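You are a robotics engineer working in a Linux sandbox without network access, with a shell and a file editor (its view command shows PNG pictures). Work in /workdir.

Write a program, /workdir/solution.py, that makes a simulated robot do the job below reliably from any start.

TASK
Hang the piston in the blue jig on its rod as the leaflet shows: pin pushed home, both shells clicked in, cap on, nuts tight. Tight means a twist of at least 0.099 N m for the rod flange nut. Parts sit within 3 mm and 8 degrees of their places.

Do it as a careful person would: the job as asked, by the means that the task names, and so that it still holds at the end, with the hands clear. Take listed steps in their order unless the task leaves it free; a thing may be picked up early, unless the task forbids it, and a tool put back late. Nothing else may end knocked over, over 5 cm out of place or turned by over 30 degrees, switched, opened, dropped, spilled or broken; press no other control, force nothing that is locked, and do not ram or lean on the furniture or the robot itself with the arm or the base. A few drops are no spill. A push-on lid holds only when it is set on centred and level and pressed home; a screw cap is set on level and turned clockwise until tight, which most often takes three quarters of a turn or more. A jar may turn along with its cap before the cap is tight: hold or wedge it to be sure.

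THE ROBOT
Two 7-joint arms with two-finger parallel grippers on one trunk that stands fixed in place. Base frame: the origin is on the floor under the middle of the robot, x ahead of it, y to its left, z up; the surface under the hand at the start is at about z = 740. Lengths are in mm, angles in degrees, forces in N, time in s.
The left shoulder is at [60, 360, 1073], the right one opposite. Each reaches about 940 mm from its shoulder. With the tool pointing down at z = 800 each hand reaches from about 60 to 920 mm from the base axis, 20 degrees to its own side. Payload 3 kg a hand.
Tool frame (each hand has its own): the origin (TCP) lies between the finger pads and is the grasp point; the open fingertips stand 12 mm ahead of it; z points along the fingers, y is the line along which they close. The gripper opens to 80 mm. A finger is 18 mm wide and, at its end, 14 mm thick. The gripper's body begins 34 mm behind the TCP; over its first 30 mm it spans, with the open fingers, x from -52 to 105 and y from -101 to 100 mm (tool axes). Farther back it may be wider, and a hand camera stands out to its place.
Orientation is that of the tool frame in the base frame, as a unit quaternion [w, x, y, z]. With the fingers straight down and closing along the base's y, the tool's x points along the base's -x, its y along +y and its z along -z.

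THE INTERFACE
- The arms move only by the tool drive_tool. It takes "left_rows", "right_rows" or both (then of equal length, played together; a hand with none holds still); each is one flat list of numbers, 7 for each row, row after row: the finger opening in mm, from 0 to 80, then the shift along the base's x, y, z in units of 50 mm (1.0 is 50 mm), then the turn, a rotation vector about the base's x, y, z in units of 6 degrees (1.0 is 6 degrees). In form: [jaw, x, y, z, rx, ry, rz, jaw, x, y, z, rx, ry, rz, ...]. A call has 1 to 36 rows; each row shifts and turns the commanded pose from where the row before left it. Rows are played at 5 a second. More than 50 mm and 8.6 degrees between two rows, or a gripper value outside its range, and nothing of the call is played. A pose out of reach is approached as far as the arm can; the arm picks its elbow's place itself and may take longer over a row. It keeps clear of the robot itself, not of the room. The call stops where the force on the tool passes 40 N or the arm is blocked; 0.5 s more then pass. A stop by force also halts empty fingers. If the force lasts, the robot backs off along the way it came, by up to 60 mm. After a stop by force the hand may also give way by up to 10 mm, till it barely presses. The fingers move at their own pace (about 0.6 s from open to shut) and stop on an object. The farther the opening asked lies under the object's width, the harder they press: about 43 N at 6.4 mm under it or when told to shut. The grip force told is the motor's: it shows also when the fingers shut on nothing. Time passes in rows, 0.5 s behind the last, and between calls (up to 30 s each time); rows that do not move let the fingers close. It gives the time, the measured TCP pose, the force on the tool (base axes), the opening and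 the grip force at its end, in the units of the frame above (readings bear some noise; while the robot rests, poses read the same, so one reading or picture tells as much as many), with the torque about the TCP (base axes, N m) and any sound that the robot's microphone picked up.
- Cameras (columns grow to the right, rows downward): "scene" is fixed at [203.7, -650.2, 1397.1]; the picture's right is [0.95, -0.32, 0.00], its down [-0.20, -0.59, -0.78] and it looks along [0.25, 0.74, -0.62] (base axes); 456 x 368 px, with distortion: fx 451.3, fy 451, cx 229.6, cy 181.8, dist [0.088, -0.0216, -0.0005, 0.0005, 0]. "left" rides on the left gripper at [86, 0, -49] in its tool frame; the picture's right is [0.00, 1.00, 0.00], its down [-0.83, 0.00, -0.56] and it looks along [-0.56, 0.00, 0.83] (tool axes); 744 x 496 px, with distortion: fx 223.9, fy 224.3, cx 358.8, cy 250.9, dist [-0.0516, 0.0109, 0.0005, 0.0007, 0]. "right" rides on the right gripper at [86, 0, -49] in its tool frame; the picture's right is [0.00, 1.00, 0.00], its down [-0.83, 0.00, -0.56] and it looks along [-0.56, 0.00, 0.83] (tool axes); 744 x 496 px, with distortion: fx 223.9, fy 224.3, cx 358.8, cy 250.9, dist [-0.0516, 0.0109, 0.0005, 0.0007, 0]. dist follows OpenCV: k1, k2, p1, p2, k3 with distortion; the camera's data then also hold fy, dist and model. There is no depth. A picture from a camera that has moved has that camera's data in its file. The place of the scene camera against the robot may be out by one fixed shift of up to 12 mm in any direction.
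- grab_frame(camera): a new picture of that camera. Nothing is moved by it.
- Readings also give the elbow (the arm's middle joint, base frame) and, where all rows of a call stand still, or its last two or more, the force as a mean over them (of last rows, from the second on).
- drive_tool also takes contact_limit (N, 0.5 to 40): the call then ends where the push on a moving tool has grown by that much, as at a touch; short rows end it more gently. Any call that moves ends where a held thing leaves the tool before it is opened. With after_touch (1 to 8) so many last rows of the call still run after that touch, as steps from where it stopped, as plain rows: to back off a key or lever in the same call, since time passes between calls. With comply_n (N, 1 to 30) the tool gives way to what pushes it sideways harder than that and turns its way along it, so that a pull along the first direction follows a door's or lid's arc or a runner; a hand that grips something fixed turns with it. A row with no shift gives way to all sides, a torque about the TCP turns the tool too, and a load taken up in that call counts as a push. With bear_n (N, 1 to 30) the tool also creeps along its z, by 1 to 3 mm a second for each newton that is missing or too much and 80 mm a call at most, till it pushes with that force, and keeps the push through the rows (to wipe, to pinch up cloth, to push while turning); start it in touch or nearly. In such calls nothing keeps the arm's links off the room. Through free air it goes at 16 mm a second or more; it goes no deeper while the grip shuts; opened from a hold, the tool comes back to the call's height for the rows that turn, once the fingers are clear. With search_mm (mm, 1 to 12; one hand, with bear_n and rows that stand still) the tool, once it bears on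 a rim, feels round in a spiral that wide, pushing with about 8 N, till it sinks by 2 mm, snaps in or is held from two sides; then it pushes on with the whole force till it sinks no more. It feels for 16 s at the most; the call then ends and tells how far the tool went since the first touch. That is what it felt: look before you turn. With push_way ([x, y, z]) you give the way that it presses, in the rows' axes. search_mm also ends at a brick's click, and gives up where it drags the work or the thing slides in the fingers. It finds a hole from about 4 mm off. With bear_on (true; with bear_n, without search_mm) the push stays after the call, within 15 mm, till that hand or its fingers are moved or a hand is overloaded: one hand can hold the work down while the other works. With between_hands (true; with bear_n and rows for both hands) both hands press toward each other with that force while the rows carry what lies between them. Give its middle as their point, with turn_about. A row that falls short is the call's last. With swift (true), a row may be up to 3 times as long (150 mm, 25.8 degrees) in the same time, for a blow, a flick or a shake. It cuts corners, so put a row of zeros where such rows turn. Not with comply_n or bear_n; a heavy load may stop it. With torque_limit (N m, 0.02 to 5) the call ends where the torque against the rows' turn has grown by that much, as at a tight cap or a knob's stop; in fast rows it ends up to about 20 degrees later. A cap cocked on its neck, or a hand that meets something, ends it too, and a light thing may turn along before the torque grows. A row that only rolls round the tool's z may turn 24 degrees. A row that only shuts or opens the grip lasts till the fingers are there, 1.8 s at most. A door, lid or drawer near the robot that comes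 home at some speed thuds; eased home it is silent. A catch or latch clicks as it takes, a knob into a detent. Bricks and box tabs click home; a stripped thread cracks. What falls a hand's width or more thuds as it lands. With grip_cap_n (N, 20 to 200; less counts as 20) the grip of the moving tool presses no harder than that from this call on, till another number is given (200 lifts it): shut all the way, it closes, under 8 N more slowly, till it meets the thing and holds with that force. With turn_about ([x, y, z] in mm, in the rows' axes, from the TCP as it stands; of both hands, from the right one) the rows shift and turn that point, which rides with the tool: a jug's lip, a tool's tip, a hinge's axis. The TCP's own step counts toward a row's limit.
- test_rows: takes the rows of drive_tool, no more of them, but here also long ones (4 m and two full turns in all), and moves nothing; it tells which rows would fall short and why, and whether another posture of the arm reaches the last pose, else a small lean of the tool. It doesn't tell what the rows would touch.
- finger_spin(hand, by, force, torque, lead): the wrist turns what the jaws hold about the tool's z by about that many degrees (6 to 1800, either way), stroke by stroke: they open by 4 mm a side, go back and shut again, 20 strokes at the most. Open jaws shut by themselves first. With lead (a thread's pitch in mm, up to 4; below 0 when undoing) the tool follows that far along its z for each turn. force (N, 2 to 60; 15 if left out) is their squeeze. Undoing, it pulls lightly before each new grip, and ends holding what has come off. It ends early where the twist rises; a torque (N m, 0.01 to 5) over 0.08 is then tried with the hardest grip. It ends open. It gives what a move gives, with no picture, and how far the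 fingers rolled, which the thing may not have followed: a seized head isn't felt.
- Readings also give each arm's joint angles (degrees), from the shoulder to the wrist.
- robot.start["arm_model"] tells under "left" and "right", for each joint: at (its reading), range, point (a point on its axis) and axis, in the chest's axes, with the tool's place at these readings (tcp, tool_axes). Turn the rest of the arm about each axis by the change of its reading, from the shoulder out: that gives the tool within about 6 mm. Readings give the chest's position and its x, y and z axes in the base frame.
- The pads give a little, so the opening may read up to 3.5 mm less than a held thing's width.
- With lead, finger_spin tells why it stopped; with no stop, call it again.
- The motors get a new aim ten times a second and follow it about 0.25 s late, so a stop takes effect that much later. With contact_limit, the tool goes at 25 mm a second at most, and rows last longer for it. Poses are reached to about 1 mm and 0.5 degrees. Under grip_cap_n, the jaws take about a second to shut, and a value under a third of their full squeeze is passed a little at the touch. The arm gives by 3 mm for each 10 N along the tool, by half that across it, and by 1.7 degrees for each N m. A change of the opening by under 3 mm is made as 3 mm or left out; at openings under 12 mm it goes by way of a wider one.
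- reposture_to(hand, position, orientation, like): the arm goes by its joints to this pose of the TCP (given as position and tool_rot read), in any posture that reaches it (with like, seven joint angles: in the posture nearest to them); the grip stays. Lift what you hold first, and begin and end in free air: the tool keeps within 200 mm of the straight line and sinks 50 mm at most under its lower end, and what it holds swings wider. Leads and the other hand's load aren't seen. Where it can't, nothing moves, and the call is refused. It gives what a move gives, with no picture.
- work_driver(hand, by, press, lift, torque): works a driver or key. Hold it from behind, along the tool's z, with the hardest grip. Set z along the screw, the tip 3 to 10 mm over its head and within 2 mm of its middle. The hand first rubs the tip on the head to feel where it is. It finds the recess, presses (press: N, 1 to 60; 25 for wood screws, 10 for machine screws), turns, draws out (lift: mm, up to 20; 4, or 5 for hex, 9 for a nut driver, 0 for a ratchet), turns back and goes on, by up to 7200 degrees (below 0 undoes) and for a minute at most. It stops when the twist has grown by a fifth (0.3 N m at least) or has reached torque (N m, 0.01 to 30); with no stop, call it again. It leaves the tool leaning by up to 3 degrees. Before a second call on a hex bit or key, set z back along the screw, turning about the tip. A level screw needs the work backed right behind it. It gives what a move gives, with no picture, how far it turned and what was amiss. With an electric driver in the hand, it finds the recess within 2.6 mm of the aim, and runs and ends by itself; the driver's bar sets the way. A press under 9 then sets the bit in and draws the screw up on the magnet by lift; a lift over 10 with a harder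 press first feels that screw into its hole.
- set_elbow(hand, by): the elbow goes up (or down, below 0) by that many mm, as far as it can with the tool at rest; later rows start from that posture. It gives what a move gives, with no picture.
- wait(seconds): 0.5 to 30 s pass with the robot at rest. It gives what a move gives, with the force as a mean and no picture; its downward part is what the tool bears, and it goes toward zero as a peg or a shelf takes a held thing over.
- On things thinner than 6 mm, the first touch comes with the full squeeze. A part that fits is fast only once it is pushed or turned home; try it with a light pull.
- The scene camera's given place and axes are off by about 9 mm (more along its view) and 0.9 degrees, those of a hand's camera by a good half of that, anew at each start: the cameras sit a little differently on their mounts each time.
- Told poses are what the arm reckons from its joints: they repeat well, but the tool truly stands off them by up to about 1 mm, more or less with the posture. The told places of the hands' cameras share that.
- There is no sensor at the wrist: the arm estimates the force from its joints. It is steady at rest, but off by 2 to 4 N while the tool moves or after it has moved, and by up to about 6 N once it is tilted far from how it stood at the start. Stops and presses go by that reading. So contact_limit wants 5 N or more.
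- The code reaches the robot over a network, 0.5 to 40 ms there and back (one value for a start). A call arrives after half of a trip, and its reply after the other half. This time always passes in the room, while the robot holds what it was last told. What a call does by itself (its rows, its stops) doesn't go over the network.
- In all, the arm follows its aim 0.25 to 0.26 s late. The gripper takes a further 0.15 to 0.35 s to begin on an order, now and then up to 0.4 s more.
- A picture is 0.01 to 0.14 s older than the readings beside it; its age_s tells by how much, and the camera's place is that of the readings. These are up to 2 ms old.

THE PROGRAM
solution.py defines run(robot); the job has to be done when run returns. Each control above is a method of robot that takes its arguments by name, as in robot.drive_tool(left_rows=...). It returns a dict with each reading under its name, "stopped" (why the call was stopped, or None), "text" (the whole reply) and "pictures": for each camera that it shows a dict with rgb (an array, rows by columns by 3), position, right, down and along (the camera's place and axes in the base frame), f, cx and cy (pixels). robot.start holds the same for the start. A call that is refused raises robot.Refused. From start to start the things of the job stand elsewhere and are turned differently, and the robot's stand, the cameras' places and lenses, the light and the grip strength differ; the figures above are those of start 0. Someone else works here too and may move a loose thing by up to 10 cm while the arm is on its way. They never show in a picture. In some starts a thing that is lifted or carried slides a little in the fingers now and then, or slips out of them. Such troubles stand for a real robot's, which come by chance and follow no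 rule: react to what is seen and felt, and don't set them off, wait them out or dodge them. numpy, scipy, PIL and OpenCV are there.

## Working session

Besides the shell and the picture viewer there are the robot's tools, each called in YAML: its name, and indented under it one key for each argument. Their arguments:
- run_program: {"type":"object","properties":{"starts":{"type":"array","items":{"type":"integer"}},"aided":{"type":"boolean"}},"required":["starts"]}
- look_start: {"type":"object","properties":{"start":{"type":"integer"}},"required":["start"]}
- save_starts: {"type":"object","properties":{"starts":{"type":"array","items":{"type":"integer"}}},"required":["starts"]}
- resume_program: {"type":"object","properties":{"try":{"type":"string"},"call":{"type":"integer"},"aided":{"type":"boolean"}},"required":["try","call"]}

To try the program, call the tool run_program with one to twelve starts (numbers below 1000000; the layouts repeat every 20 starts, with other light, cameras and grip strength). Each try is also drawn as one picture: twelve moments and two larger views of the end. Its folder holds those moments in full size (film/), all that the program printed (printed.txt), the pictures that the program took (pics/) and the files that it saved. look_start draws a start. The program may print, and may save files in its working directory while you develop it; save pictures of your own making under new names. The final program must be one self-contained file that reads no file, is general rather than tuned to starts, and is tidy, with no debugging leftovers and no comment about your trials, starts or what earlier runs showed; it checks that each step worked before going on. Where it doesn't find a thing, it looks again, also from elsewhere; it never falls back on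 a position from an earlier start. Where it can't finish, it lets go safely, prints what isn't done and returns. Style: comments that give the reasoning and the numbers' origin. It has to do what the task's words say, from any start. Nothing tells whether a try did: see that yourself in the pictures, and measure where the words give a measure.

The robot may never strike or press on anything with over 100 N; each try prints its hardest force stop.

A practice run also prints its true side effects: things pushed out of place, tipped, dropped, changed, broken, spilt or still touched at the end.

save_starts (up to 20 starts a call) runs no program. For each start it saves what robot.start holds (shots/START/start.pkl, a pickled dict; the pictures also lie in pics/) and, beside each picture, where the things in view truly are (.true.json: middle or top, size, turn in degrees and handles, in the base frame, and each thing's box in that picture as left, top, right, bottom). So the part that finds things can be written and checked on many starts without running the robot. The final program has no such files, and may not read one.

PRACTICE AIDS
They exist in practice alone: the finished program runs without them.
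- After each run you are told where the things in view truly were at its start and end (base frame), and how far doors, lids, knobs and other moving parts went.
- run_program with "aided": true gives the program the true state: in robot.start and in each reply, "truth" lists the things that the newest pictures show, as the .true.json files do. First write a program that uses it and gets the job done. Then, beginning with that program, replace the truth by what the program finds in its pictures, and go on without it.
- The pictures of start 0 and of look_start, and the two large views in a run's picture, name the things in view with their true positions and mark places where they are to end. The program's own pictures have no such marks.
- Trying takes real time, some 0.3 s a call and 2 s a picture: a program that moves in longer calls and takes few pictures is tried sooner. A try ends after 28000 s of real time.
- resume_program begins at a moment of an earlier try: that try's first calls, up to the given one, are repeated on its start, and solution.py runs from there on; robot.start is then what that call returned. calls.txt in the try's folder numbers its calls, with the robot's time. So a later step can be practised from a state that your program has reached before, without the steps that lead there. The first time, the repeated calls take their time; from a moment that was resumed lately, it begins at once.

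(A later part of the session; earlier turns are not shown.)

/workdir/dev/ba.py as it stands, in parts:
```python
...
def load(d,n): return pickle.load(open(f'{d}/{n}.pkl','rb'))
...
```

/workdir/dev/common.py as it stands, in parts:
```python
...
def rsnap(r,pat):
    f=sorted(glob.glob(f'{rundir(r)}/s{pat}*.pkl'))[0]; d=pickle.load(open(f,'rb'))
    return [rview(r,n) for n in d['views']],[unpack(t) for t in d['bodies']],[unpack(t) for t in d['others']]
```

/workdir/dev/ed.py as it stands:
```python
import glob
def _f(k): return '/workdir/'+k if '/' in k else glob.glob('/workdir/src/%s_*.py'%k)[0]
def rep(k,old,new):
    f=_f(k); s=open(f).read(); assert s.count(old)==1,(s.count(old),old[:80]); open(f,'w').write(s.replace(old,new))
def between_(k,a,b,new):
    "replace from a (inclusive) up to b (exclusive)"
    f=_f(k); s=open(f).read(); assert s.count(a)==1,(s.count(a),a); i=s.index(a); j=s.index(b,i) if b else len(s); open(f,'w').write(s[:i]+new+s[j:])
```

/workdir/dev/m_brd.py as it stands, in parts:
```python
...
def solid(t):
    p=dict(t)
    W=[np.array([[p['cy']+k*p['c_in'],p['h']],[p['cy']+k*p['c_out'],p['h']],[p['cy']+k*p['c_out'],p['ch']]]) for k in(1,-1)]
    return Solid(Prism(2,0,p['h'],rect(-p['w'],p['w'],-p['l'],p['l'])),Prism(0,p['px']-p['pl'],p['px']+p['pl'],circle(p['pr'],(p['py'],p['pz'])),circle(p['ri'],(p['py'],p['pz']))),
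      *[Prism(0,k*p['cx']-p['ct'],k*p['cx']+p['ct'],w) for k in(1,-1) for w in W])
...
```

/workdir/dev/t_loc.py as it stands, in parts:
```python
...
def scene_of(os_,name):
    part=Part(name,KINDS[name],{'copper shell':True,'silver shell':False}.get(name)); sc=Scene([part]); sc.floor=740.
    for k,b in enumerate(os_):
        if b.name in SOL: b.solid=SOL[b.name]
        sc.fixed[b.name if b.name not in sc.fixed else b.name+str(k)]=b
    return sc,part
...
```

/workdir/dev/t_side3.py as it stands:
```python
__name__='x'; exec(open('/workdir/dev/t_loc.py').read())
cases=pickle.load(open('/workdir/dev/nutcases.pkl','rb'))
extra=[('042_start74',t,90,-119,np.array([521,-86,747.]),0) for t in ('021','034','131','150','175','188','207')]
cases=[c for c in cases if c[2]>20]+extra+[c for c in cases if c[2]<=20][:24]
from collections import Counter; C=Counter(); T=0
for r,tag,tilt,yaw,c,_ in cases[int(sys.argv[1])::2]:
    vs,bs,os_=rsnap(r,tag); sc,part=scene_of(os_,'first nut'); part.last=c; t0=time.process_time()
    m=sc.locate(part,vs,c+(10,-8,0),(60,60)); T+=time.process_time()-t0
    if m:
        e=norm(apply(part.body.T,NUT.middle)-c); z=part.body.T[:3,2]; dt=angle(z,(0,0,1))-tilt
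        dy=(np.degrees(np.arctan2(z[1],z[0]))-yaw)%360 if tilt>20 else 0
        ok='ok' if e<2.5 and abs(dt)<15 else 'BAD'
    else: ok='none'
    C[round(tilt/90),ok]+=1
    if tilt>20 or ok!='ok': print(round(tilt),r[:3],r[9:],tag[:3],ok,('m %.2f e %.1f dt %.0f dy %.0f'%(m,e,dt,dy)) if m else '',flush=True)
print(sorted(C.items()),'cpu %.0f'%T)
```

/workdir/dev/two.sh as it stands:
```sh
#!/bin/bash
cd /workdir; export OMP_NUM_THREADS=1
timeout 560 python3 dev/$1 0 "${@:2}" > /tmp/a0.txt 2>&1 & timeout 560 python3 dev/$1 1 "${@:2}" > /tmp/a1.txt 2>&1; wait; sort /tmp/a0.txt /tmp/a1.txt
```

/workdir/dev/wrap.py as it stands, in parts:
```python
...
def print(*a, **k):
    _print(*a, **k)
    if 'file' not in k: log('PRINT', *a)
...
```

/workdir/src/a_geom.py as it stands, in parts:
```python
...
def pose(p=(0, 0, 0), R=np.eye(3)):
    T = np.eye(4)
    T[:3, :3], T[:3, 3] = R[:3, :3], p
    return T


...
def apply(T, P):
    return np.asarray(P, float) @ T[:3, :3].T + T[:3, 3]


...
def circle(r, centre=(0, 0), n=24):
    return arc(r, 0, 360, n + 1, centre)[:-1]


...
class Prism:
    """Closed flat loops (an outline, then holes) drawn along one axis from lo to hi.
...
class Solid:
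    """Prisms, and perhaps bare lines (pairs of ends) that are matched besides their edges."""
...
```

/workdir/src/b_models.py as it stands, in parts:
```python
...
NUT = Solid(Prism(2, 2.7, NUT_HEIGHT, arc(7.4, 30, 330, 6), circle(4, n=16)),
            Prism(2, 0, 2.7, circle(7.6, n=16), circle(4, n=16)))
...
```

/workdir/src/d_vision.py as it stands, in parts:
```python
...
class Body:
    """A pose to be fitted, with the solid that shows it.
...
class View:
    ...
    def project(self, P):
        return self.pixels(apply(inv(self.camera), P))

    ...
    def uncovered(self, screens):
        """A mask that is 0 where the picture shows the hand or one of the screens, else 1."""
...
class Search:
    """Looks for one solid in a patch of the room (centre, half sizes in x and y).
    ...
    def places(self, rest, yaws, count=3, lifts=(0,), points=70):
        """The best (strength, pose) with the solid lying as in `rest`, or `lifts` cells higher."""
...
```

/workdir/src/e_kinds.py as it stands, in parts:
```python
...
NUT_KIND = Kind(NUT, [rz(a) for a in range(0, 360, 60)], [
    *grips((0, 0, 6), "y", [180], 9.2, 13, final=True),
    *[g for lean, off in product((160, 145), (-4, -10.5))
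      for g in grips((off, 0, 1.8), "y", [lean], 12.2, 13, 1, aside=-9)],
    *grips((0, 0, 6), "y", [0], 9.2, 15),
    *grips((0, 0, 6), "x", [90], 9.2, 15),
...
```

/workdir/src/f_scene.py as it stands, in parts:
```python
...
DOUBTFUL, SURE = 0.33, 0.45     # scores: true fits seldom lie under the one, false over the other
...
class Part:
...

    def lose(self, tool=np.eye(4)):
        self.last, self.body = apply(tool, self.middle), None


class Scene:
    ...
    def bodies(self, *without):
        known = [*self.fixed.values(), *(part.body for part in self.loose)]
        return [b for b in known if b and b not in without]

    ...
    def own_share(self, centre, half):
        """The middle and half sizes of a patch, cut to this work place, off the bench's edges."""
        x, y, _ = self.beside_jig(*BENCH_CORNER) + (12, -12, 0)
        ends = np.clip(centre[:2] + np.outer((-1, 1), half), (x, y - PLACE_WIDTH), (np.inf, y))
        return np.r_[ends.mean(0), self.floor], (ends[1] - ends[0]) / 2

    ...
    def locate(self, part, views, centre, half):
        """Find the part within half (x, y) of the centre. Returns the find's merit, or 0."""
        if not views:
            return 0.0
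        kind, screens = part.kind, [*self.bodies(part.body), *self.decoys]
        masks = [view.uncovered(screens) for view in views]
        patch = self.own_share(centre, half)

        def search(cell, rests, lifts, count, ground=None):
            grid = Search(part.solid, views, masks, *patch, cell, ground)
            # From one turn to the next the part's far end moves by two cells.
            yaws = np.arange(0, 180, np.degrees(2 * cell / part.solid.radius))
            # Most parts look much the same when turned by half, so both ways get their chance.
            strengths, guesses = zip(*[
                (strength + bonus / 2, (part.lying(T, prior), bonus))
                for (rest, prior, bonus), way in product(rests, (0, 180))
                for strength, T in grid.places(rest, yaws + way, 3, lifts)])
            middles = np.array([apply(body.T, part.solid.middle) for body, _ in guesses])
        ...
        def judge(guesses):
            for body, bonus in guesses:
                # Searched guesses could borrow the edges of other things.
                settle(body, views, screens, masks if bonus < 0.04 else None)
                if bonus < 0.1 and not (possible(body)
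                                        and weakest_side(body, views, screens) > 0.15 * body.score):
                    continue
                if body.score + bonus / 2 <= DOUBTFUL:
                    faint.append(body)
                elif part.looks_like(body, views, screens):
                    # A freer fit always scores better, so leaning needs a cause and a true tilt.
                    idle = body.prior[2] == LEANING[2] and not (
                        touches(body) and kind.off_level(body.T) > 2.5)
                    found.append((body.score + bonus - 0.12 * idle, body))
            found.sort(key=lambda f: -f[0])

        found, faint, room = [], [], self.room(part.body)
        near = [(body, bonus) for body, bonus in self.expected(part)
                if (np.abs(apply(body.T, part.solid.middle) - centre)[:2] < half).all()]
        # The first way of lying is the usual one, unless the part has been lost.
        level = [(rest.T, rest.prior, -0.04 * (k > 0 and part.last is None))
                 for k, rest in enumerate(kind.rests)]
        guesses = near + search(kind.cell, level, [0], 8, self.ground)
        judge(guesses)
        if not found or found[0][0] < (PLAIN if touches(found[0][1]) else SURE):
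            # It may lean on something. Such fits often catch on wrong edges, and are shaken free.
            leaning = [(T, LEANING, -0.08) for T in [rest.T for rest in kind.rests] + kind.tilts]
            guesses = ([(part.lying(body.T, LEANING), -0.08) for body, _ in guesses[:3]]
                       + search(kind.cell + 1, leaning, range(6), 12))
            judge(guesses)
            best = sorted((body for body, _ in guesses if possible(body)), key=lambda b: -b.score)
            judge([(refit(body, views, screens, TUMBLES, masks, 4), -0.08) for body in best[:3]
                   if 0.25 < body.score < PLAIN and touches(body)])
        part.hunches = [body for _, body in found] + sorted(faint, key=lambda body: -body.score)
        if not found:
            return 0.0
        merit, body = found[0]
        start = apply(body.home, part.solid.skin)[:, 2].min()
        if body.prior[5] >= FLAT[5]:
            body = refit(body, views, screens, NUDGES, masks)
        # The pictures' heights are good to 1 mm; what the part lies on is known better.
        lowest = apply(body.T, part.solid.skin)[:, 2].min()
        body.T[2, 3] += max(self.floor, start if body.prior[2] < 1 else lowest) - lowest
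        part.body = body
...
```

```bash
cd /workdir; cat > /tmp/e.py <<'E'
exec(open('/workdir/dev/ed.py').read())
rep('f','''    def lose(self, tool''','''    def merit(self, body):
        """A fallen nut shows its edges poorly: it scores 0.3 to 0.5 on its side, 0.55 standing."""
        fallen = self.kind is NUT_KIND and self.last is not None and abs(body.T[2, 2]) < 0.3
        return body.score + 0.06 * fallen

    def lose(self, tool''')
rep('f','''        patch = self.own_share(centre, half)

        def search(cell, rests, lifts, count, ground=None):
''','''        patch = self.own_share(centre, half)

        def search(patch, cell, rests, lifts, count, ground=None):
''')
rep('f','''                if body.score + bonus / 2 <= DOUBTFUL:''','''                if part.merit(body) + bonus / 2 <= DOUBTFUL:''')
rep('f','''found.append((body.score + bonus - 0.12 * idle, body))
            found.sort(key=lambda f: -f[0])
''','''found.append((part.merit(body) + bonus - 0.12 * idle, body))
            found.sort(key=lambda f: -f[0])
            part.hunches = [body for _, body in found] + sorted(faint, key=lambda b: -b.score)
''')
rep('f','''        guesses = near + search(kind.cell, level, [0], 8, self.ground)
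        judge(guesses)
''','''        guesses = near + search(patch, kind.cell, level, [0], 8, self.ground)
        judge(guesses)
        for body in part.hunches[:2 * (not found or found[0][0] < SURE)]:
            # Long edges draw the search off some ways of lying, so the best places get them all.
            spot = self.own_share(apply(body.T, part.solid.middle), (5, 5))
            judge(search(spot, kind.cell, level, [0], 8, self.ground))
''')
rep('f','''search(kind.cell + 1, leaning''','''search(patch, kind.cell + 1, leaning''')
rep('f','''        part.hunches = [body for _, body in found] + sorted(faint, key=lambda body: -body.score)
        if not found:
            return 0.0''','''        if not found:
            return 0.0''')
E
python3 /tmp/e.py; dev/two.sh t_side3.py
```

```text
0 042 77 199 BAD m 0.49 e 3.1 dt 20 dy 0
90 027 28 123 ok m 0.49 e 1.1 dt -0 dy 90
90 027 28 125 ok m 0.55 e 0.8 dt 0 dy 92
90 027 28 128 ok m 0.59 e 0.6 dt -0 dy 90
90 027 28 131 ok m 0.49 e 1.0 dt -0 dy 91
90 028 26 074 ok m 0.63 e 0.6 dt -0 dy 290
90 028 26 227 ok m 0.54 e 0.7 dt -0 dy 112
90 028 26 230 ok m 0.50 e 1.2 dt 0 dy 111
90 028 26 232 ok m 0.54 e 1.1 dt -0 dy 283
90 028 26 253 ok m 0.48 e 0.8 dt -0 dy 111
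90 028 26 256 ok m 0.47 e 1.3 dt 0 dy 111
90 028 26 258 ok m 0.42 e 1.1 dt -0 dy 110
90 032 36 097 none 
90 033 34 027 ok m 0.51 e 0.7 dt -0 dy 91
90 033 34 030 ok m 0.42 e 1.1 dt -0 dy 89
90 033 34 032 ok m 0.51 e 0.7 dt 0 dy 90
90 033 34 035 ok m 0.40 e 1.4 dt -0 dy 90
90 033 34 101 ok m 0.46 e 1.3 dt -0 dy 88
90 033 34 103 ok m 0.62 e 1.0 dt 0 dy 93
90 035 35 016 ok m 0.47 e 1.5 dt 0 dy 268
90 035 35 018 BAD m 0.63 e 2.7 dt 0 dy 271
90 035 35 027 ok m 0.49 e 1.2 dt 0 dy 270
90 041 66 139 ok m 0.46 e 0.8 dt 0 dy 71
90 041 66 164 ok m 0.46 e 0.8 dt -0 dy 70
90 041 66 172 ok m 0.54 e 0.6 dt 0 dy 69
90 041 66 181 ok m 0.61 e 0.9 dt 0 dy 91
90 041 66 186 ok m 0.57 e 0.9 dt -0 dy 91
90 042 74 021 ok m 0.42 e 1.2 dt 0 dy 93
90 042 74 034 ok m 0.42 e 2.5 dt -0 dy 269
90 042 74 131 ok m 0.36 e 1.2 dt -0 dy 92
90 042 74 150 none 
90 042 74 175 none 
90 042 74 188 ok m 0.40 e 1.2 dt 0 dy 92
90 042 74 207 ok m 0.36 e 1.2 dt 0 dy 93
90 042 74 283 ok m 0.41 e 1.3 dt -0 dy 91
90 042 74 305 ok m 0.36 e 1.3 dt -0 dy 90
90 042 74 324 ok m 0.38 e 1.4 dt -0 dy 91
[((0, 'BAD'), 1), ((0, 'ok'), 11), ((1, 'BAD'), 1), ((1, 'none'), 2), ((1, 'ok'), 15)] cpu 62
[((0, 'ok'), 12), ((1, 'none'), 1), ((1, 'ok'), 17)] cpu 57
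```

```bash
cd /workdir; cat > dev/t_side2.py <<'E'
__name__='x'; exec(open('/workdir/dev/t_loc.py').read())
cases=pickle.load(open('/workdir/dev/nutcases.pkl','rb'))
_settle=settle; _weak=weakest_side
def settle(body,*a,**k):
    m0=apply(body.T,NUT.middle); z0=body.T[:3,2].copy(); b=_settle(body,*a,**k); z=b.T[:3,2]
    if body.prior[2]<1: print('   ',(m0-c).round(1),'ax',round(np.degrees(np.arctan2(z0[1],z0[0]))),z0[2].round(2),'->',(apply(b.T,NUT.middle)-c).round(1),round(np.degrees(np.arctan2(z[1],z[0]))),z[2].round(2),'%.2f'%b.score,'weak %.2f'%_weak(b,vs,os_))
    return b
for r,tag,c in [(x[0],x[1],x[4]) for x in cases if x[0]=='032_start36' and x[1][:3]=='097']+[('042_start74','150',np.array([521,-86,746.]))]:
    vs,bs,os_=rsnap(r,tag); sc,part=scene_of(os_,'first nut'); part.last=c
    print(tag,c); m=sc.locate(part,vs,c+(10,-8,0),(60,60)); print(' locate',m)
E
python3 dev/t_side2.py
```

```text
097_loc_second_nut [ 255. -149.  747.]
    [15.1  2.5 -1. ] ax 52 -1.0 -> [13.8  3.1 -1. ] -10 -1.0 0.06 weak -0.01
    [18.1  4.  -1. ] ax 0 1.0 -> [18.  4. -1.] 127 1.0 0.09 weak 0.05
    [18.1  4.  -1. ] ax 0 1.0 -> [18.   4.2 -1. ] 146 1.0 0.09 weak 0.05
    [16.6  4.  -1. ] ax 179 -1.0 -> [16.1  3.4 -1. ] 35 -1.0 0.08 weak 0.03
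    [12.1 -2.  -0.6] ax -1 0.0 -> [12.4 -1.9 -0.6] -2 0.0 0.27 weak -0.02
    [13.6 25.  -1. ] ax 70 -1.0 -> [13.9 24.9 -1. ] -177 -1.0 0.08 weak 0.05
    [15.1 26.5 -1. ] ax 0 1.0 -> [15.1 26.4 -1. ] -105 1.0 0.10 weak 0.07
    [15.1 26.5 -1. ] ax 0 1.0 -> [15.2 26.3 -1. ] -115 1.0 0.10 weak 0.07
    [13.6 24.4 -1. ] ax 70 -1.0 -> [14.  24.6 -1. ] 169 -1.0 0.08 weak 0.05
    [15.1 25.9 -1. ] ax 90 -1.0 -> [14.9 26.  -1. ] 33 -1.0 0.08 weak 0.05
    [15.1 25.9 -1. ] ax 0 1.0 -> [15.1 26.1 -1. ] -88 1.0 0.10 weak 0.07
    [15.1 27.4 -1. ] ax 0 1.0 -> [14.8 26.7 -1. ] -154 1.0 0.10 weak 0.07
    [16.6 22.9 -0.6] ax 88 0.0 -> [15.7 23.1 -0.6] 88 0.0 0.06 weak 0.02
    [16.6 24.4 -0.6] ax 108 0.0 -> [16.2 24.7 -0.6] 108 0.0 0.07 weak 0.04
    [13.6 28.9 -0.6] ax -19 0.0 -> [14.3 28.9 -0.6] -21 0.0 0.10 weak 0.04
    [13.6 24.3 -1. ] ax 70 -1.0 -> [14.  24.6 -1. ] -161 -1.0 0.08 weak 0.05
    [13.6 25.8 -1. ] ax -1 -1.0 -> [14.  25.3 -1. ] 48 -1.0 0.09 weak 0.05
    [15.1 25.8 -1. ] ax 0 1.0 -> [15.1 26.1 -1. ] -134 1.0 0.10 weak 0.07
    [15.1 25.8 -1. ] ax 90 -1.0 -> [14.9 26.  -1. ] 25 -1.0 0.08 weak 0.05
    [15.1 27.3 -1. ] ax 0 1.0 -> [14.9 26.7 -1. ] -139 1.0 0.10 weak 0.07
    [16.6 22.8 -0.6] ax 88 0.0 -> [15.7 22.9 -0.6] 88 0.0 0.06 weak 0.02
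    [15.1 24.3 -0.6] ax 108 0.0 -> [14.8 24.4 -0.6] 108 0.0 0.05 weak 0.01
    [13.6 28.8 -0.6] ax -19 0.0 -> [14.2 28.9 -0.6] -21 0.0 0.10 weak 0.04
 locate 0.0
150 [521. -86. 746.]
    [-48.5 -66.5   8.4] ax -1 0.0 -> [-48.  -66.2   8.4] -2 -0.0 0.01 weak -0.18
    [-50.  -57.5   8.4] ax 17 0.0 -> [-49.2 -57.1   8.4] 16 -0.0 0.04 weak -0.17
    [-50.  -11.    0.4] ax 17 0.0 -> [-51.  -11.4   0.4] 18 0.0 0.10 weak -0.09
    [-48.5  49.   10.4] ax -128 0.0 -> [-47.8  49.6  10.4] -129 -0.0 0.07 weak -0.00
    [-48.5 -66.5   8.4] ax 143 0.0 -> [-48.4 -66.7   8.4] 144 -0.0 0.04 weak -0.10
    [-48.5  47.5  10. ] ax -163 -1.0 -> [-47.1  46.9  10. ] -143 -1.0 0.03 weak -0.06
    [-44.   44.5  10. ] ax 0 1.0 -> [-43.1  44.3  10. ] -81 1.0 0.05 weak -0.07
    [-50.  -20.    0.4] ax -110 0.0 -> [-49.8 -20.    0.4] -110 -0.0 0.05 weak -0.03
 locate 0.0
```

```bash
cd /workdir; cat > dev/t_side4.py <<'E'
__name__='x'; exec(open('/workdir/dev/t_loc.py').read())
c=np.array([521,-86,746.])
vs,bs,os_=rsnap('042_start74','150'); sc,part=scene_of(os_,'first nut'); print([v.n for v in vs],[b.name for b in os_])
masks=[v.uncovered(sc.bodies()) for v in vs]
for patch in (sc.own_share(c+(10,-8,0),(60,60)),sc.own_share(c,(5,5))):
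    g=Search(NUT,vs,masks,*patch,1.5,sc.ground)
    for rest in NUT_KIND.rests:
        print([(round(s,2),(apply(T,NUT.middle)-c).round().tolist()) for s,T in g.places(rest.T,np.arange(0,180,14),5)])
ims=[np.clip(v.rgb[:,:,::-1]*(0.5+0.8*m[...,None]),0,255).astype(np.uint8) for v,m in zip(vs,masks)]
for im,v in zip(ims,vs):
    for p,col in ((c,(0,255,0)),(c+(-48.5,-66.5,8),(0,0,255)),(c+(-50,-11,0),(255,0,255)),(c+(-48,49,10),(255,255,0))): cv2.circle(im,tuple(v.project(p[None])[0].round().astype(int).tolist()),14,col,1)
cv2.imwrite('/workdir/dev/v.png',np.vstack([np.hstack(ims[:2]),np.hstack([ims[2],cv2.imread('/workdir/runs/032_start36/v097.jpg')])])[::-1,::-1])
vs,bs,os_=rsnap('032_start36','097'); print([(b.name,b.T[:3,3]) for b in os_ if b.name=='jig'], vs[-1].project(np.array([[255,-149,747.]])))
E
python3 dev/t_side4.py
```

```text
[148, 149, 150] ['jig', 'piston', 'leaflet', 'neighbour', 'tray', 'board', 'rod', 'second nut']
[(np.float64(0.08), [-42.0, 44.0, 10.0]), (np.float64(0.08), [-50.0, 49.0, 10.0]), (np.float64(0.06), [-32.0, 49.0, 10.0]), (np.float64(0.06), [-47.0, -66.0, 8.0]), (np.float64(0.05), [-50.0, -50.0, 8.0])]
[(np.float64(0.12), [-48.0, -66.0, 8.0]), (np.float64(0.12), [-50.0, -52.0, 8.0]), (np.float64(0.11), [-50.0, -58.0, 8.0]), (np.float64(0.1), [-50.0, -11.0, 0.0]), (np.float64(0.1), [-42.0, 50.0, 10.0])]
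[(np.float64(0.06), [-47.0, 50.0, 10.0]), (np.float64(0.06), [-46.0, -68.0, 8.0]), (np.float64(0.06), [-47.0, -59.0, 8.0]), (np.float64(0.06), [-36.0, 52.0, 10.0]), (np.float64(0.05), [-36.0, -65.0, 0.0])]
[(np.float64(0.01), [-5.0, -2.0, 0.0]), (np.float64(0.0), [-5.0, 4.0, 0.0])]
[(np.float64(0.01), [-5.0, -0.0, 0.0]), (np.float64(0.01), [-5.0, 1.0, 0.0]), (np.float64(0.0), [2.0, -5.0, 0.0])]
[(np.float64(0.01), [-5.0, -0.0, 0.0])]
[('jig', array([ 500.11, -100.02,  740.  ]))] [[353.16 285.19]]
```

View /workdir/dev/v.png

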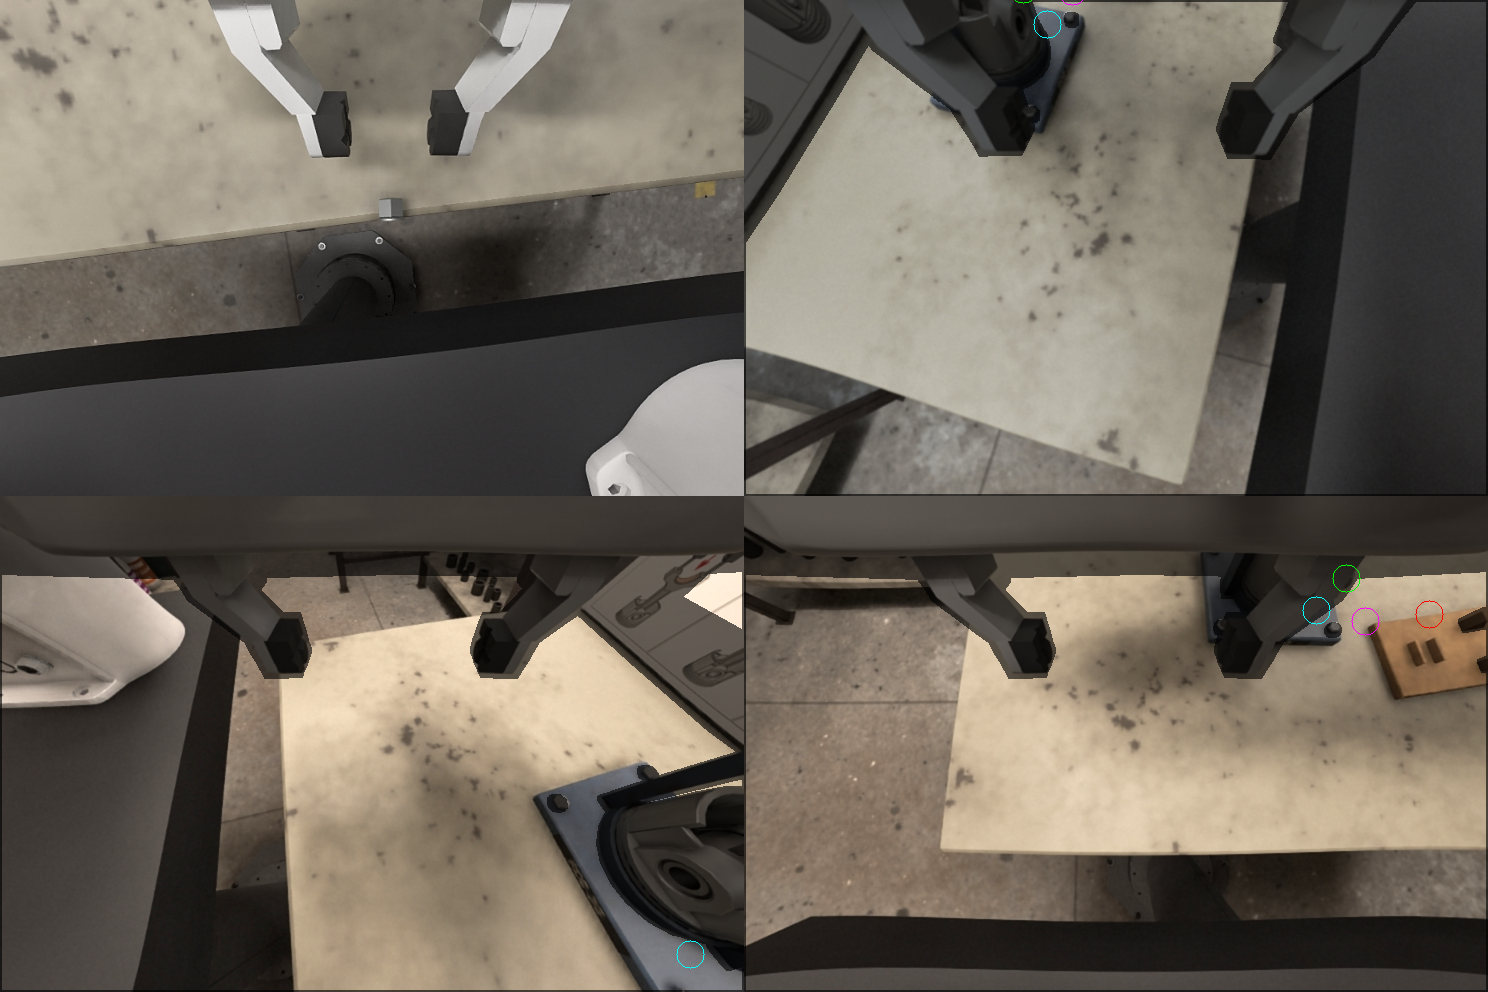

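```bash
cd /workdir; cat > dev/t_false.py <<'E'
__name__='x'; exec(open('/workdir/dev/t_loc.py').read())
cases=pickle.load(open('/workdir/dev/nutcases.pkl','rb'))
cases+=[('042_start74',t,90,-119,np.array([345,138,747.]),1) for t in ('037','150','175','188')]
n=0; best=[]
for r,tag,tilt,yaw,c,_ in cases[int(sys.argv[1])::2]:
    vs,bs,os_=rsnap(r,tag); sc,part=scene_of(os_,'first nut'); part.last=c
    for t in {tuple(t['centre']) for v in vs for t in v.truth if t['name'].endswith('nut')}:
        sc.fixed[str(t)]=Body(Solid(Prism(2,-7,8,circle(11,n=12))),pose(t))
    m=sc.locate(part,vs,c,(150,150)); n+=1
    if m: print(r[:3],r[9:],tag[:3],'FALSE m %.2f'%m,apply(part.body.T,NUT.middle).round(),part.body.T[2,:3].round(2),flush=True)
    best.append(max([part.merit(h) for h in part.hunches]+[0]))
print(n,np.sort(best)[::-1][:12])
E
dev/two.sh t_false.py; for r in 77 78 80; do echo == $r; grep -nE "locate|PRINT|PICK|===|DRAG" runs/042_start$r/log.txt | cut -c1-190 | sed -n '/fit_cap/,$p' | head -70; done
```

```text
027 28 123 FALSE m 0.26 [466.  40. 759.] [-0.92  0.25  0.29]
027 28 125 FALSE m 0.18 [469.  35. 763.] [-0.52  0.76 -0.39]
027 28 128 FALSE m 0.18 [469.  42. 756.] [0.11 0.89 0.44]
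027 28 131 FALSE m 0.34 [501.  47. 763.] [-0.26 -0.36 -0.9 ]
033 34 035 FALSE m 0.30 [453. -58. 755.] [ 0.49 -0.82 -0.3 ]
038 63 019 FALSE m 0.35 [ 508. -110.  756.] [ 0.  1. -0.]
039 54 018 FALSE m 0.36 [546. -62. 756.] [0. 1. 0.]
041 71 087 FALSE m 0.36 [ 555. -258.  754.] [0. 1. 0.]
042 74 037 FALSE m 0.35 [345. 138. 746.] [-0.  0.  1.]
34 [0.54 0.38 0.38 0.37 0.36 0.36 0.35 0.35 0.34 0.33 0.31 0.3 ]
35 [0.46 0.38 0.36 0.35 0.35 0.31 0.31 0.3  0.3  0.3  0.29 0.29]
== 77
780:=== fit_cap
792:  locate cap half (25, 25): [743.7, 190.7, 754.0] up [-0.0, 0.0, -1.0] score 0.51  TRUE-est [0.3, 0.3, -0.0] tilt 0 yaw 156.0 (cpu 4s)
793: PICK cap left grip 0 open 74 cost 30.0 [747.6, 229.4, 761.0] tilt 0 yaw -144
805:PRINT Setback: the cap slipped out of the fingers
806:=== fit_cap
819: locate cap half (150, 150): [760.4, 105.8, 751.0] up [-1.0, 0.0, 0.0] score 0.63  TRUE-est [-0.4, -0.8, -0.0] tilt 90 yaw -19.0 (cpu 4s)
834:  locate cap half (25, 25): [760.6, 105.7, 751.0] up [-1.0, 0.0, 0.0] score 0.58  TRUE-est [-0.6, -0.7, -0.0] tilt 90 yaw -19.0 (cpu 2s)
835: DRAG cap
845:  locate cap half (25, 25): [759.7, 105.0, 751.0] up [-1.0, 0.0, 0.0] score 0.53  TRUE-est [0.3, 0.0, -0.0] tilt 90 yaw -19.0 (cpu 3s)
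861: locate cap half (150, 150): [723.4, 198.2, 751.0] up [-1.0, -0.0, 0.0] score 0.57  TRUE-est [-0.4, -0.2, -0.0] tilt 90 yaw -26.0 (cpu 3s)
870:  locate cap half (25, 25): [723.3, 197.7, 751.0] up [-1.0, -0.0, 0.0] score 0.66  TRUE-est [-0.3, 0.3, -0.0] tilt 90 yaw -26.0 (cpu 4s)
871: PICK cap left grip 59 open 70 cost 25.5 [719.9, 233.9, 759.0] tilt 0 yaw -107
900:  locate cap half (25, 25): [679.5, 260.0, 778.5] up [0.0, 1.0, 0.0] score 0.67  TRUE-est [-0.5, -1.0, 0.5] tilt 90 yaw -60.0 
901: PICK cap left grip 17 open 36 cost 10.7 [683.6, 262.3, 811.5] tilt 42 yaw 30
906:PRINT Setback: the cap slipped out of the fingers
907:=== fit_cap
917: locate cap half (150, 150): [678.2, 261.0, 778.5] up [0.0, 1.0, -0.0] score 0.62  TRUE-est [-0.2, -0.0, 0.5] tilt 90 yaw -61.0 (cpu 4s)
925:  locate cap half (25, 25): [676.8, 259.9, 778.5] up [0.0, 1.0, -0.0] score 0.58  TRUE-est [1.2, 1.1, 0.5] tilt 90 yaw -61.0 (cpu 2s)
926: PICK cap left grip 16 open 36 cost 10.8 [680.9, 262.1, 811.5] tilt 42 yaw -152
934:PRINT Setback: the cap slipped out of the fingers
935:=== fit_cap
946: locate cap half (150, 150): [634.0, 275.3, 754.0] up [-0.0, 0.0, 1.0] score 0.60  TRUE-est [0.0, -0.3, -0.0] tilt 0 yaw -8.0 (cpu 3s)
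953:  locate cap half (25, 25): [634.5, 275.3, 754.0] up [0.0, 0.0, 1.0] score 0.57  TRUE-est [-0.5, -0.3, -0.0] tilt 0 yaw -8.0 (cpu 2s)
954: PICK cap left grip 10 open 36 cost 9.8 [630.3, 244.7, 760.8] tilt 12 yaw -98
962:PRINT Setback: the cap slipped out of the fingers
963:=== fit_cap
974: locate cap half (150, 150): [679.3, 226.7, 754.0] up [0.0, -0.0, -1.0] score 0.58  TRUE-est [0.7, 0.3, 0.0] tilt 0 yaw 11.0 (cpu 4s)
983:  locate cap half (25, 25): [679.6, 225.9, 754.0] up [0.0, -0.0, -1.0] score 0.66  TRUE-est [0.4, 1.1, -0.0] tilt 0 yaw 11.0 (cpu 4s)
984: PICK cap left grip 0 open 36 cost 19.8 [673.9, 255.3, 761.0] tilt 0 yaw -79
1000:PRINT Setback: the cap slipped out of the fingers
1002:=== fit_cap
1013: locate cap half (150, 150): [666.3, 245.7, 751.0] up [-1.0, 0.0, -0.0] score 0.58  TRUE-est [-0.3, -0.7, -0.0] tilt 90 yaw -78.0 (cpu 4s)
1025:  locate cap half (25, 25): [666.6, 245.8, 751.0] up [-1.0, 0.0, -0.0] score 0.71  TRUE-est [-0.6, -0.8, -0.0] tilt 90 yaw -78.0 (cpu 4s)
1026: PICK cap left grip 59 open 42 cost 20.3 [637.0, 261.6, 759.0] tilt 0 yaw -28
1054:  locate cap half (25, 25): [639.5, 259.3, 778.5] up [-0.0, 1.0, 0.0] score 0.67  TRUE-est [0.5, 0.7, 0.5] tilt 90 yaw 140.0 (cpu 2s)
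1055: PICK cap left grip 11 open 36 cost 9.9 [643.8, 264.6, 809.3] tilt 78 yaw 50
1093:=== fit_nut
1103:  locate first nut half (25, 25): [616.0, 125.9, 746.0] up [-0.0, -0.0, 1.0] score 0.43  TRUE-est [-0.0, -0.9, 0.0] tilt 0 yaw 76.0 (cpu 5s)
1112:  locate first nut half (25, 25): [615.9, 126.4, 746.0] up [-0.0, 0.0, 1.0] score 0.68  TRUE-est [0.1, -1.4, 0.0] tilt 0 yaw 76.0 
1121:  locate first nut half (25, 25): [616.4, 126.0, 746.0] up [-0.0, 0.0, 1.0] score 0.41  TRUE-est [-0.4, -1.0, 0.0] tilt 0 yaw 76.0 (cpu 7s)
1130:  locate first nut half (25, 25): [615.7, 126.6, 746.0] up [-0.0, 0.0, 1.0] score 0.66  TRUE-est [0.3, -1.6, 0.0] tilt 0 yaw 76.0 
1131:PRINT Setback: the pictures of the first nut disagree
1132:=== fit_nut
1148: locate first nut half (150, 150): NONE TRUE-est [0.3, -1.6, -4.0] tilt 0 yaw 76.0 (cpu 5s)
1180: locate first nut half (260, 360): NONE TRUE-est [-13.5, 124.7, 6.0] tilt 0 yaw 76.0 (cpu 16s)
1200: locate first nut half (60, 60): NONE TRUE-est [122.9, -63.6, 0.0] tilt 0 yaw 76.0 (cpu 4s)
1211: locate first nut half (60, 60): NONE TRUE-est [66.1, -42.5, -0.0] tilt 0 yaw 76.0 (cpu 3s)
1224: locate first nut half (60, 60): NONE TRUE-est [-28.2, 113.7, -0.0] tilt 0 yaw 28.0 (cpu 5s)
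1225:PRINT Setback: the first nut was not found
1226:=== fit_nut
1241: locate first nut half (150, 150): [615.5, 126.2, 746.0] up [-0.0, 0.0, 1.0] score 0.47  TRUE-est [0.5, -1.2, 0.0] tilt 0 yaw 76.0 (cpu 9s)
1250:  locate first nut half (25, 25): [616.1, 125.5, 746.0] up [-0.0, 0.0, 1.0] score 0.41  TRUE-est [-0.1, -0.5, 0.0] tilt 0 yaw 76.0 (cpu 7s)
1251: DRAG first nut
1263:  locate first nut half (25, 25): [617.5, 126.8, 748.0] up [-0.06, -0.34, 0.94] score 0.56 LEAN TRUE-est [-1.5, -1.8, -2.0] tilt 0 yaw 76.0 (cpu 6s)
1283: locate first nut half (150, 150): [614.5, 141.8, 746.0] up [0.0, 0.0, 1.0] score 0.50  TRUE-est [0.5, -0.8, 0.0] tilt 0 yaw 77.0 (cpu 2s)
1291:  locate first nut half (25, 25): [615.0, 141.8, 746.0] up [0.0, 0.0, 1.0] score 0.49  TRUE-est [0.0, -0.8, 0.0] tilt 0 yaw 77.0 
1292: PICK first nut left grip 4 open 29 cost 23.0 [613.0, 147.7, 756.3] tilt 20 yaw -72
1320:  locate first nut half (25, 25): [619.4, 219.7, 746.0] up [0.0, 0.0, 1.0] score 0.62  TRUE-est [-0.4, 0.3, 0.0] tilt 0 yaw 10.0 (cpu 2s)
1321: PICK first nut left grip 0 open 29 cost 11.5 [619.4, 219.7, 755.2] tilt 0 yaw -82
1351:=== square_up
1367:=== fit_nut
1377:  locate second nut half (25, 25): [469.4, 39.2, 746.0] up [0.0, -0.0, 1.0] score 0.47  TRUE-est [0.6, -0.2, 0.0] tilt 0 yaw 28.0 (cpu 2s)
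1378: PICK second nut left grip 0 open 29 cost 11.5 [469.4, 39.2, 755.2] tilt 0 yaw 177
1408:=== square_up
1424:=== stand_back
1429:PRINT Done: pin home, both shells clicked in, cap on, both nuts tight.
1430:PRINT calls 1137 views 221 time 2227 cpu 675
== 78
920:=== fit_cap
929:  locate cap half (25, 25): [748.5, 237.8, 754.0] up [-0.0, -0.0, -1.0] score 0.65  TRUE-est [0.5, -0.8, -0.0] tilt 0 yaw 24.0 (cpu 4s)
930: PICK cap left grip 0 open 36 cost 19.7 [736.4, 265.2, 761.0] tilt 0 yaw -66
964:  locate cap half (25, 25): [700.3, 261.5, 778.5] up [-0.0, 1.0, 0.0] score 0.55  TRUE-est [0.7, -2.5, 0.5] tilt 90 yaw -180.0 
965: PICK cap left grip 17 open 36 cost 10.7 [700.3, 256.8, 811.5] tilt 42 yaw -90
1032:=== fit_nut
1043:  locate first nut half (25, 25): NONE TRUE-est [13.0, 44.4, 0.0] tilt 0 yaw 82.0 (cpu 3s)
1044:  locate first nut half (130, 130): NONE TRUE-est [13.0, 44.4, 0.0] tilt 0 yaw 82.0 (cpu 4s)
1045:PRINT Setback: the first nut is no longer where it was seen
1046:=== fit_nut
1069: locate first nut half (150, 150): [495.3, 17.1, 746.0] up [-0.0, 0.0, 1.0] score 0.45  TRUE-est [-0.3, -0.1, 0.0] tilt 0 yaw 4.0 (cpu 6s)
1108: locate first nut half (260, 360): [495.7, 17.3, 746.0] up [-0.0, 0.0, 1.0] score 0.38  TRUE-est [-0.7, -0.3, 0.0] tilt 0 yaw 4.0 (cpu 17s)
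1119: locate first nut half (60, 60): [495.3, 17.3, 746.0] up [-0.0, 0.0, 1.0] score 0.53  TRUE-est [-0.3, -0.3, 0.0] tilt 0 yaw 4.0 (cpu 2s)
1133:  locate first nut half (25, 25): [495.3, 18.7, 746.0] up [-0.0, 0.0, 1.0] score 0.53  TRUE-est [-0.3, -1.7, 0.0] tilt 0 yaw 4.0 
1134: PICK first nut right grip 0 open 29 cost 11.5 [495.3, 18.7, 755.2] tilt 0 yaw 156
1164:=== square_up
1180:=== fit_nut
1189:  locate second nut half (25, 25): [546.6, 3.5, 746.0] up [0.0, 0.0, 1.0] score 0.54  TRUE-est [-0.6, -0.5, 0.0] tilt 0 yaw 82.0 
1190: PICK second nut right grip 0 open 29 cost 11.6 [546.6, 3.5, 755.2] tilt 0 yaw 52
1219:=== square_up
1234:=== stand_back
1241:PRINT Done: pin home, both shells clicked in, cap on, both nuts tight.
1242:PRINT calls 1019 views 222 time 2110 cpu 745
== 80
534:=== fit_cap
543:  locate cap half (25, 25): [548.9, 190.0, 754.0] up [0.0, 0.0, -1.0] score 0.51  TRUE-est [0.1, 0.0, -0.0] tilt 0 yaw 60.0 (cpu 3s)
544: PICK cap left grip 0 open 36 cost 19.9 [574.8, 174.8, 761.0] tilt 0 yaw 150
560:PRINT Setback: the cap slipped out of the fingers
561:=== fit_cap
575: locate cap half (150, 150): [601.2, 233.8, 751.0] up [-1.0, -0.0, -0.0] score 0.51  TRUE-est [-0.2, 1.2, -0.0] tilt 90 yaw 89.0 (cpu 4s)
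590:  locate cap half (25, 25): [601.6, 233.5, 751.0] up [-1.0, 0.0, -0.0] score 0.62  TRUE-est [-0.6, 1.5, -0.0] tilt 90 yaw 89.0 (cpu 3s)
591: PICK cap left grip 59 open 42 cost 20.4 [576.4, 211.4, 759.0] tilt 0 yaw 41
623:  locate cap half (25, 25): [527.6, 207.6, 778.5] up [-0.0, 1.0, 0.0] score 0.65  TRUE-est [0.4, 2.4, 0.5] tilt 90 yaw -40.0 (cpu 3s)
624: PICK cap left grip 11 open 36 cost 9.9 [532.0, 212.8, 809.3] tilt 78 yaw 50
648:=== fit_nut
659:  locate first nut half (25, 25): [324.7, -143.2, 746.0] up [0.0, -0.0, 1.0] score 0.48  TRUE-est [1.3, 2.2, -0.0] tilt 0 yaw -169.0 (cpu 2s)
660: PICK first nut left grip 0 open 29 cost 11.5 [324.7, -143.2, 755.2] tilt 0 yaw -136
690:=== square_up
706:=== fit_nut
717:  locate second nut half (25, 25): [452.9, -160.5, 746.0] up [-0.0, -0.0, 1.0] score 0.57  TRUE-est [0.1, 1.5, -0.0] tilt 0 yaw -152.0 (cpu 3s)
718: PICK second nut left grip 1 open 29 cost 11.5 [452.9, -160.5, 755.2] tilt 0 yaw -61
749:=== square_up
766:=== stand_back
771:PRINT Done: pin home, both shells clicked in, cap on, both nuts tight.
772:PRINT calls 619 views 93 time 1292 cpu 335
```

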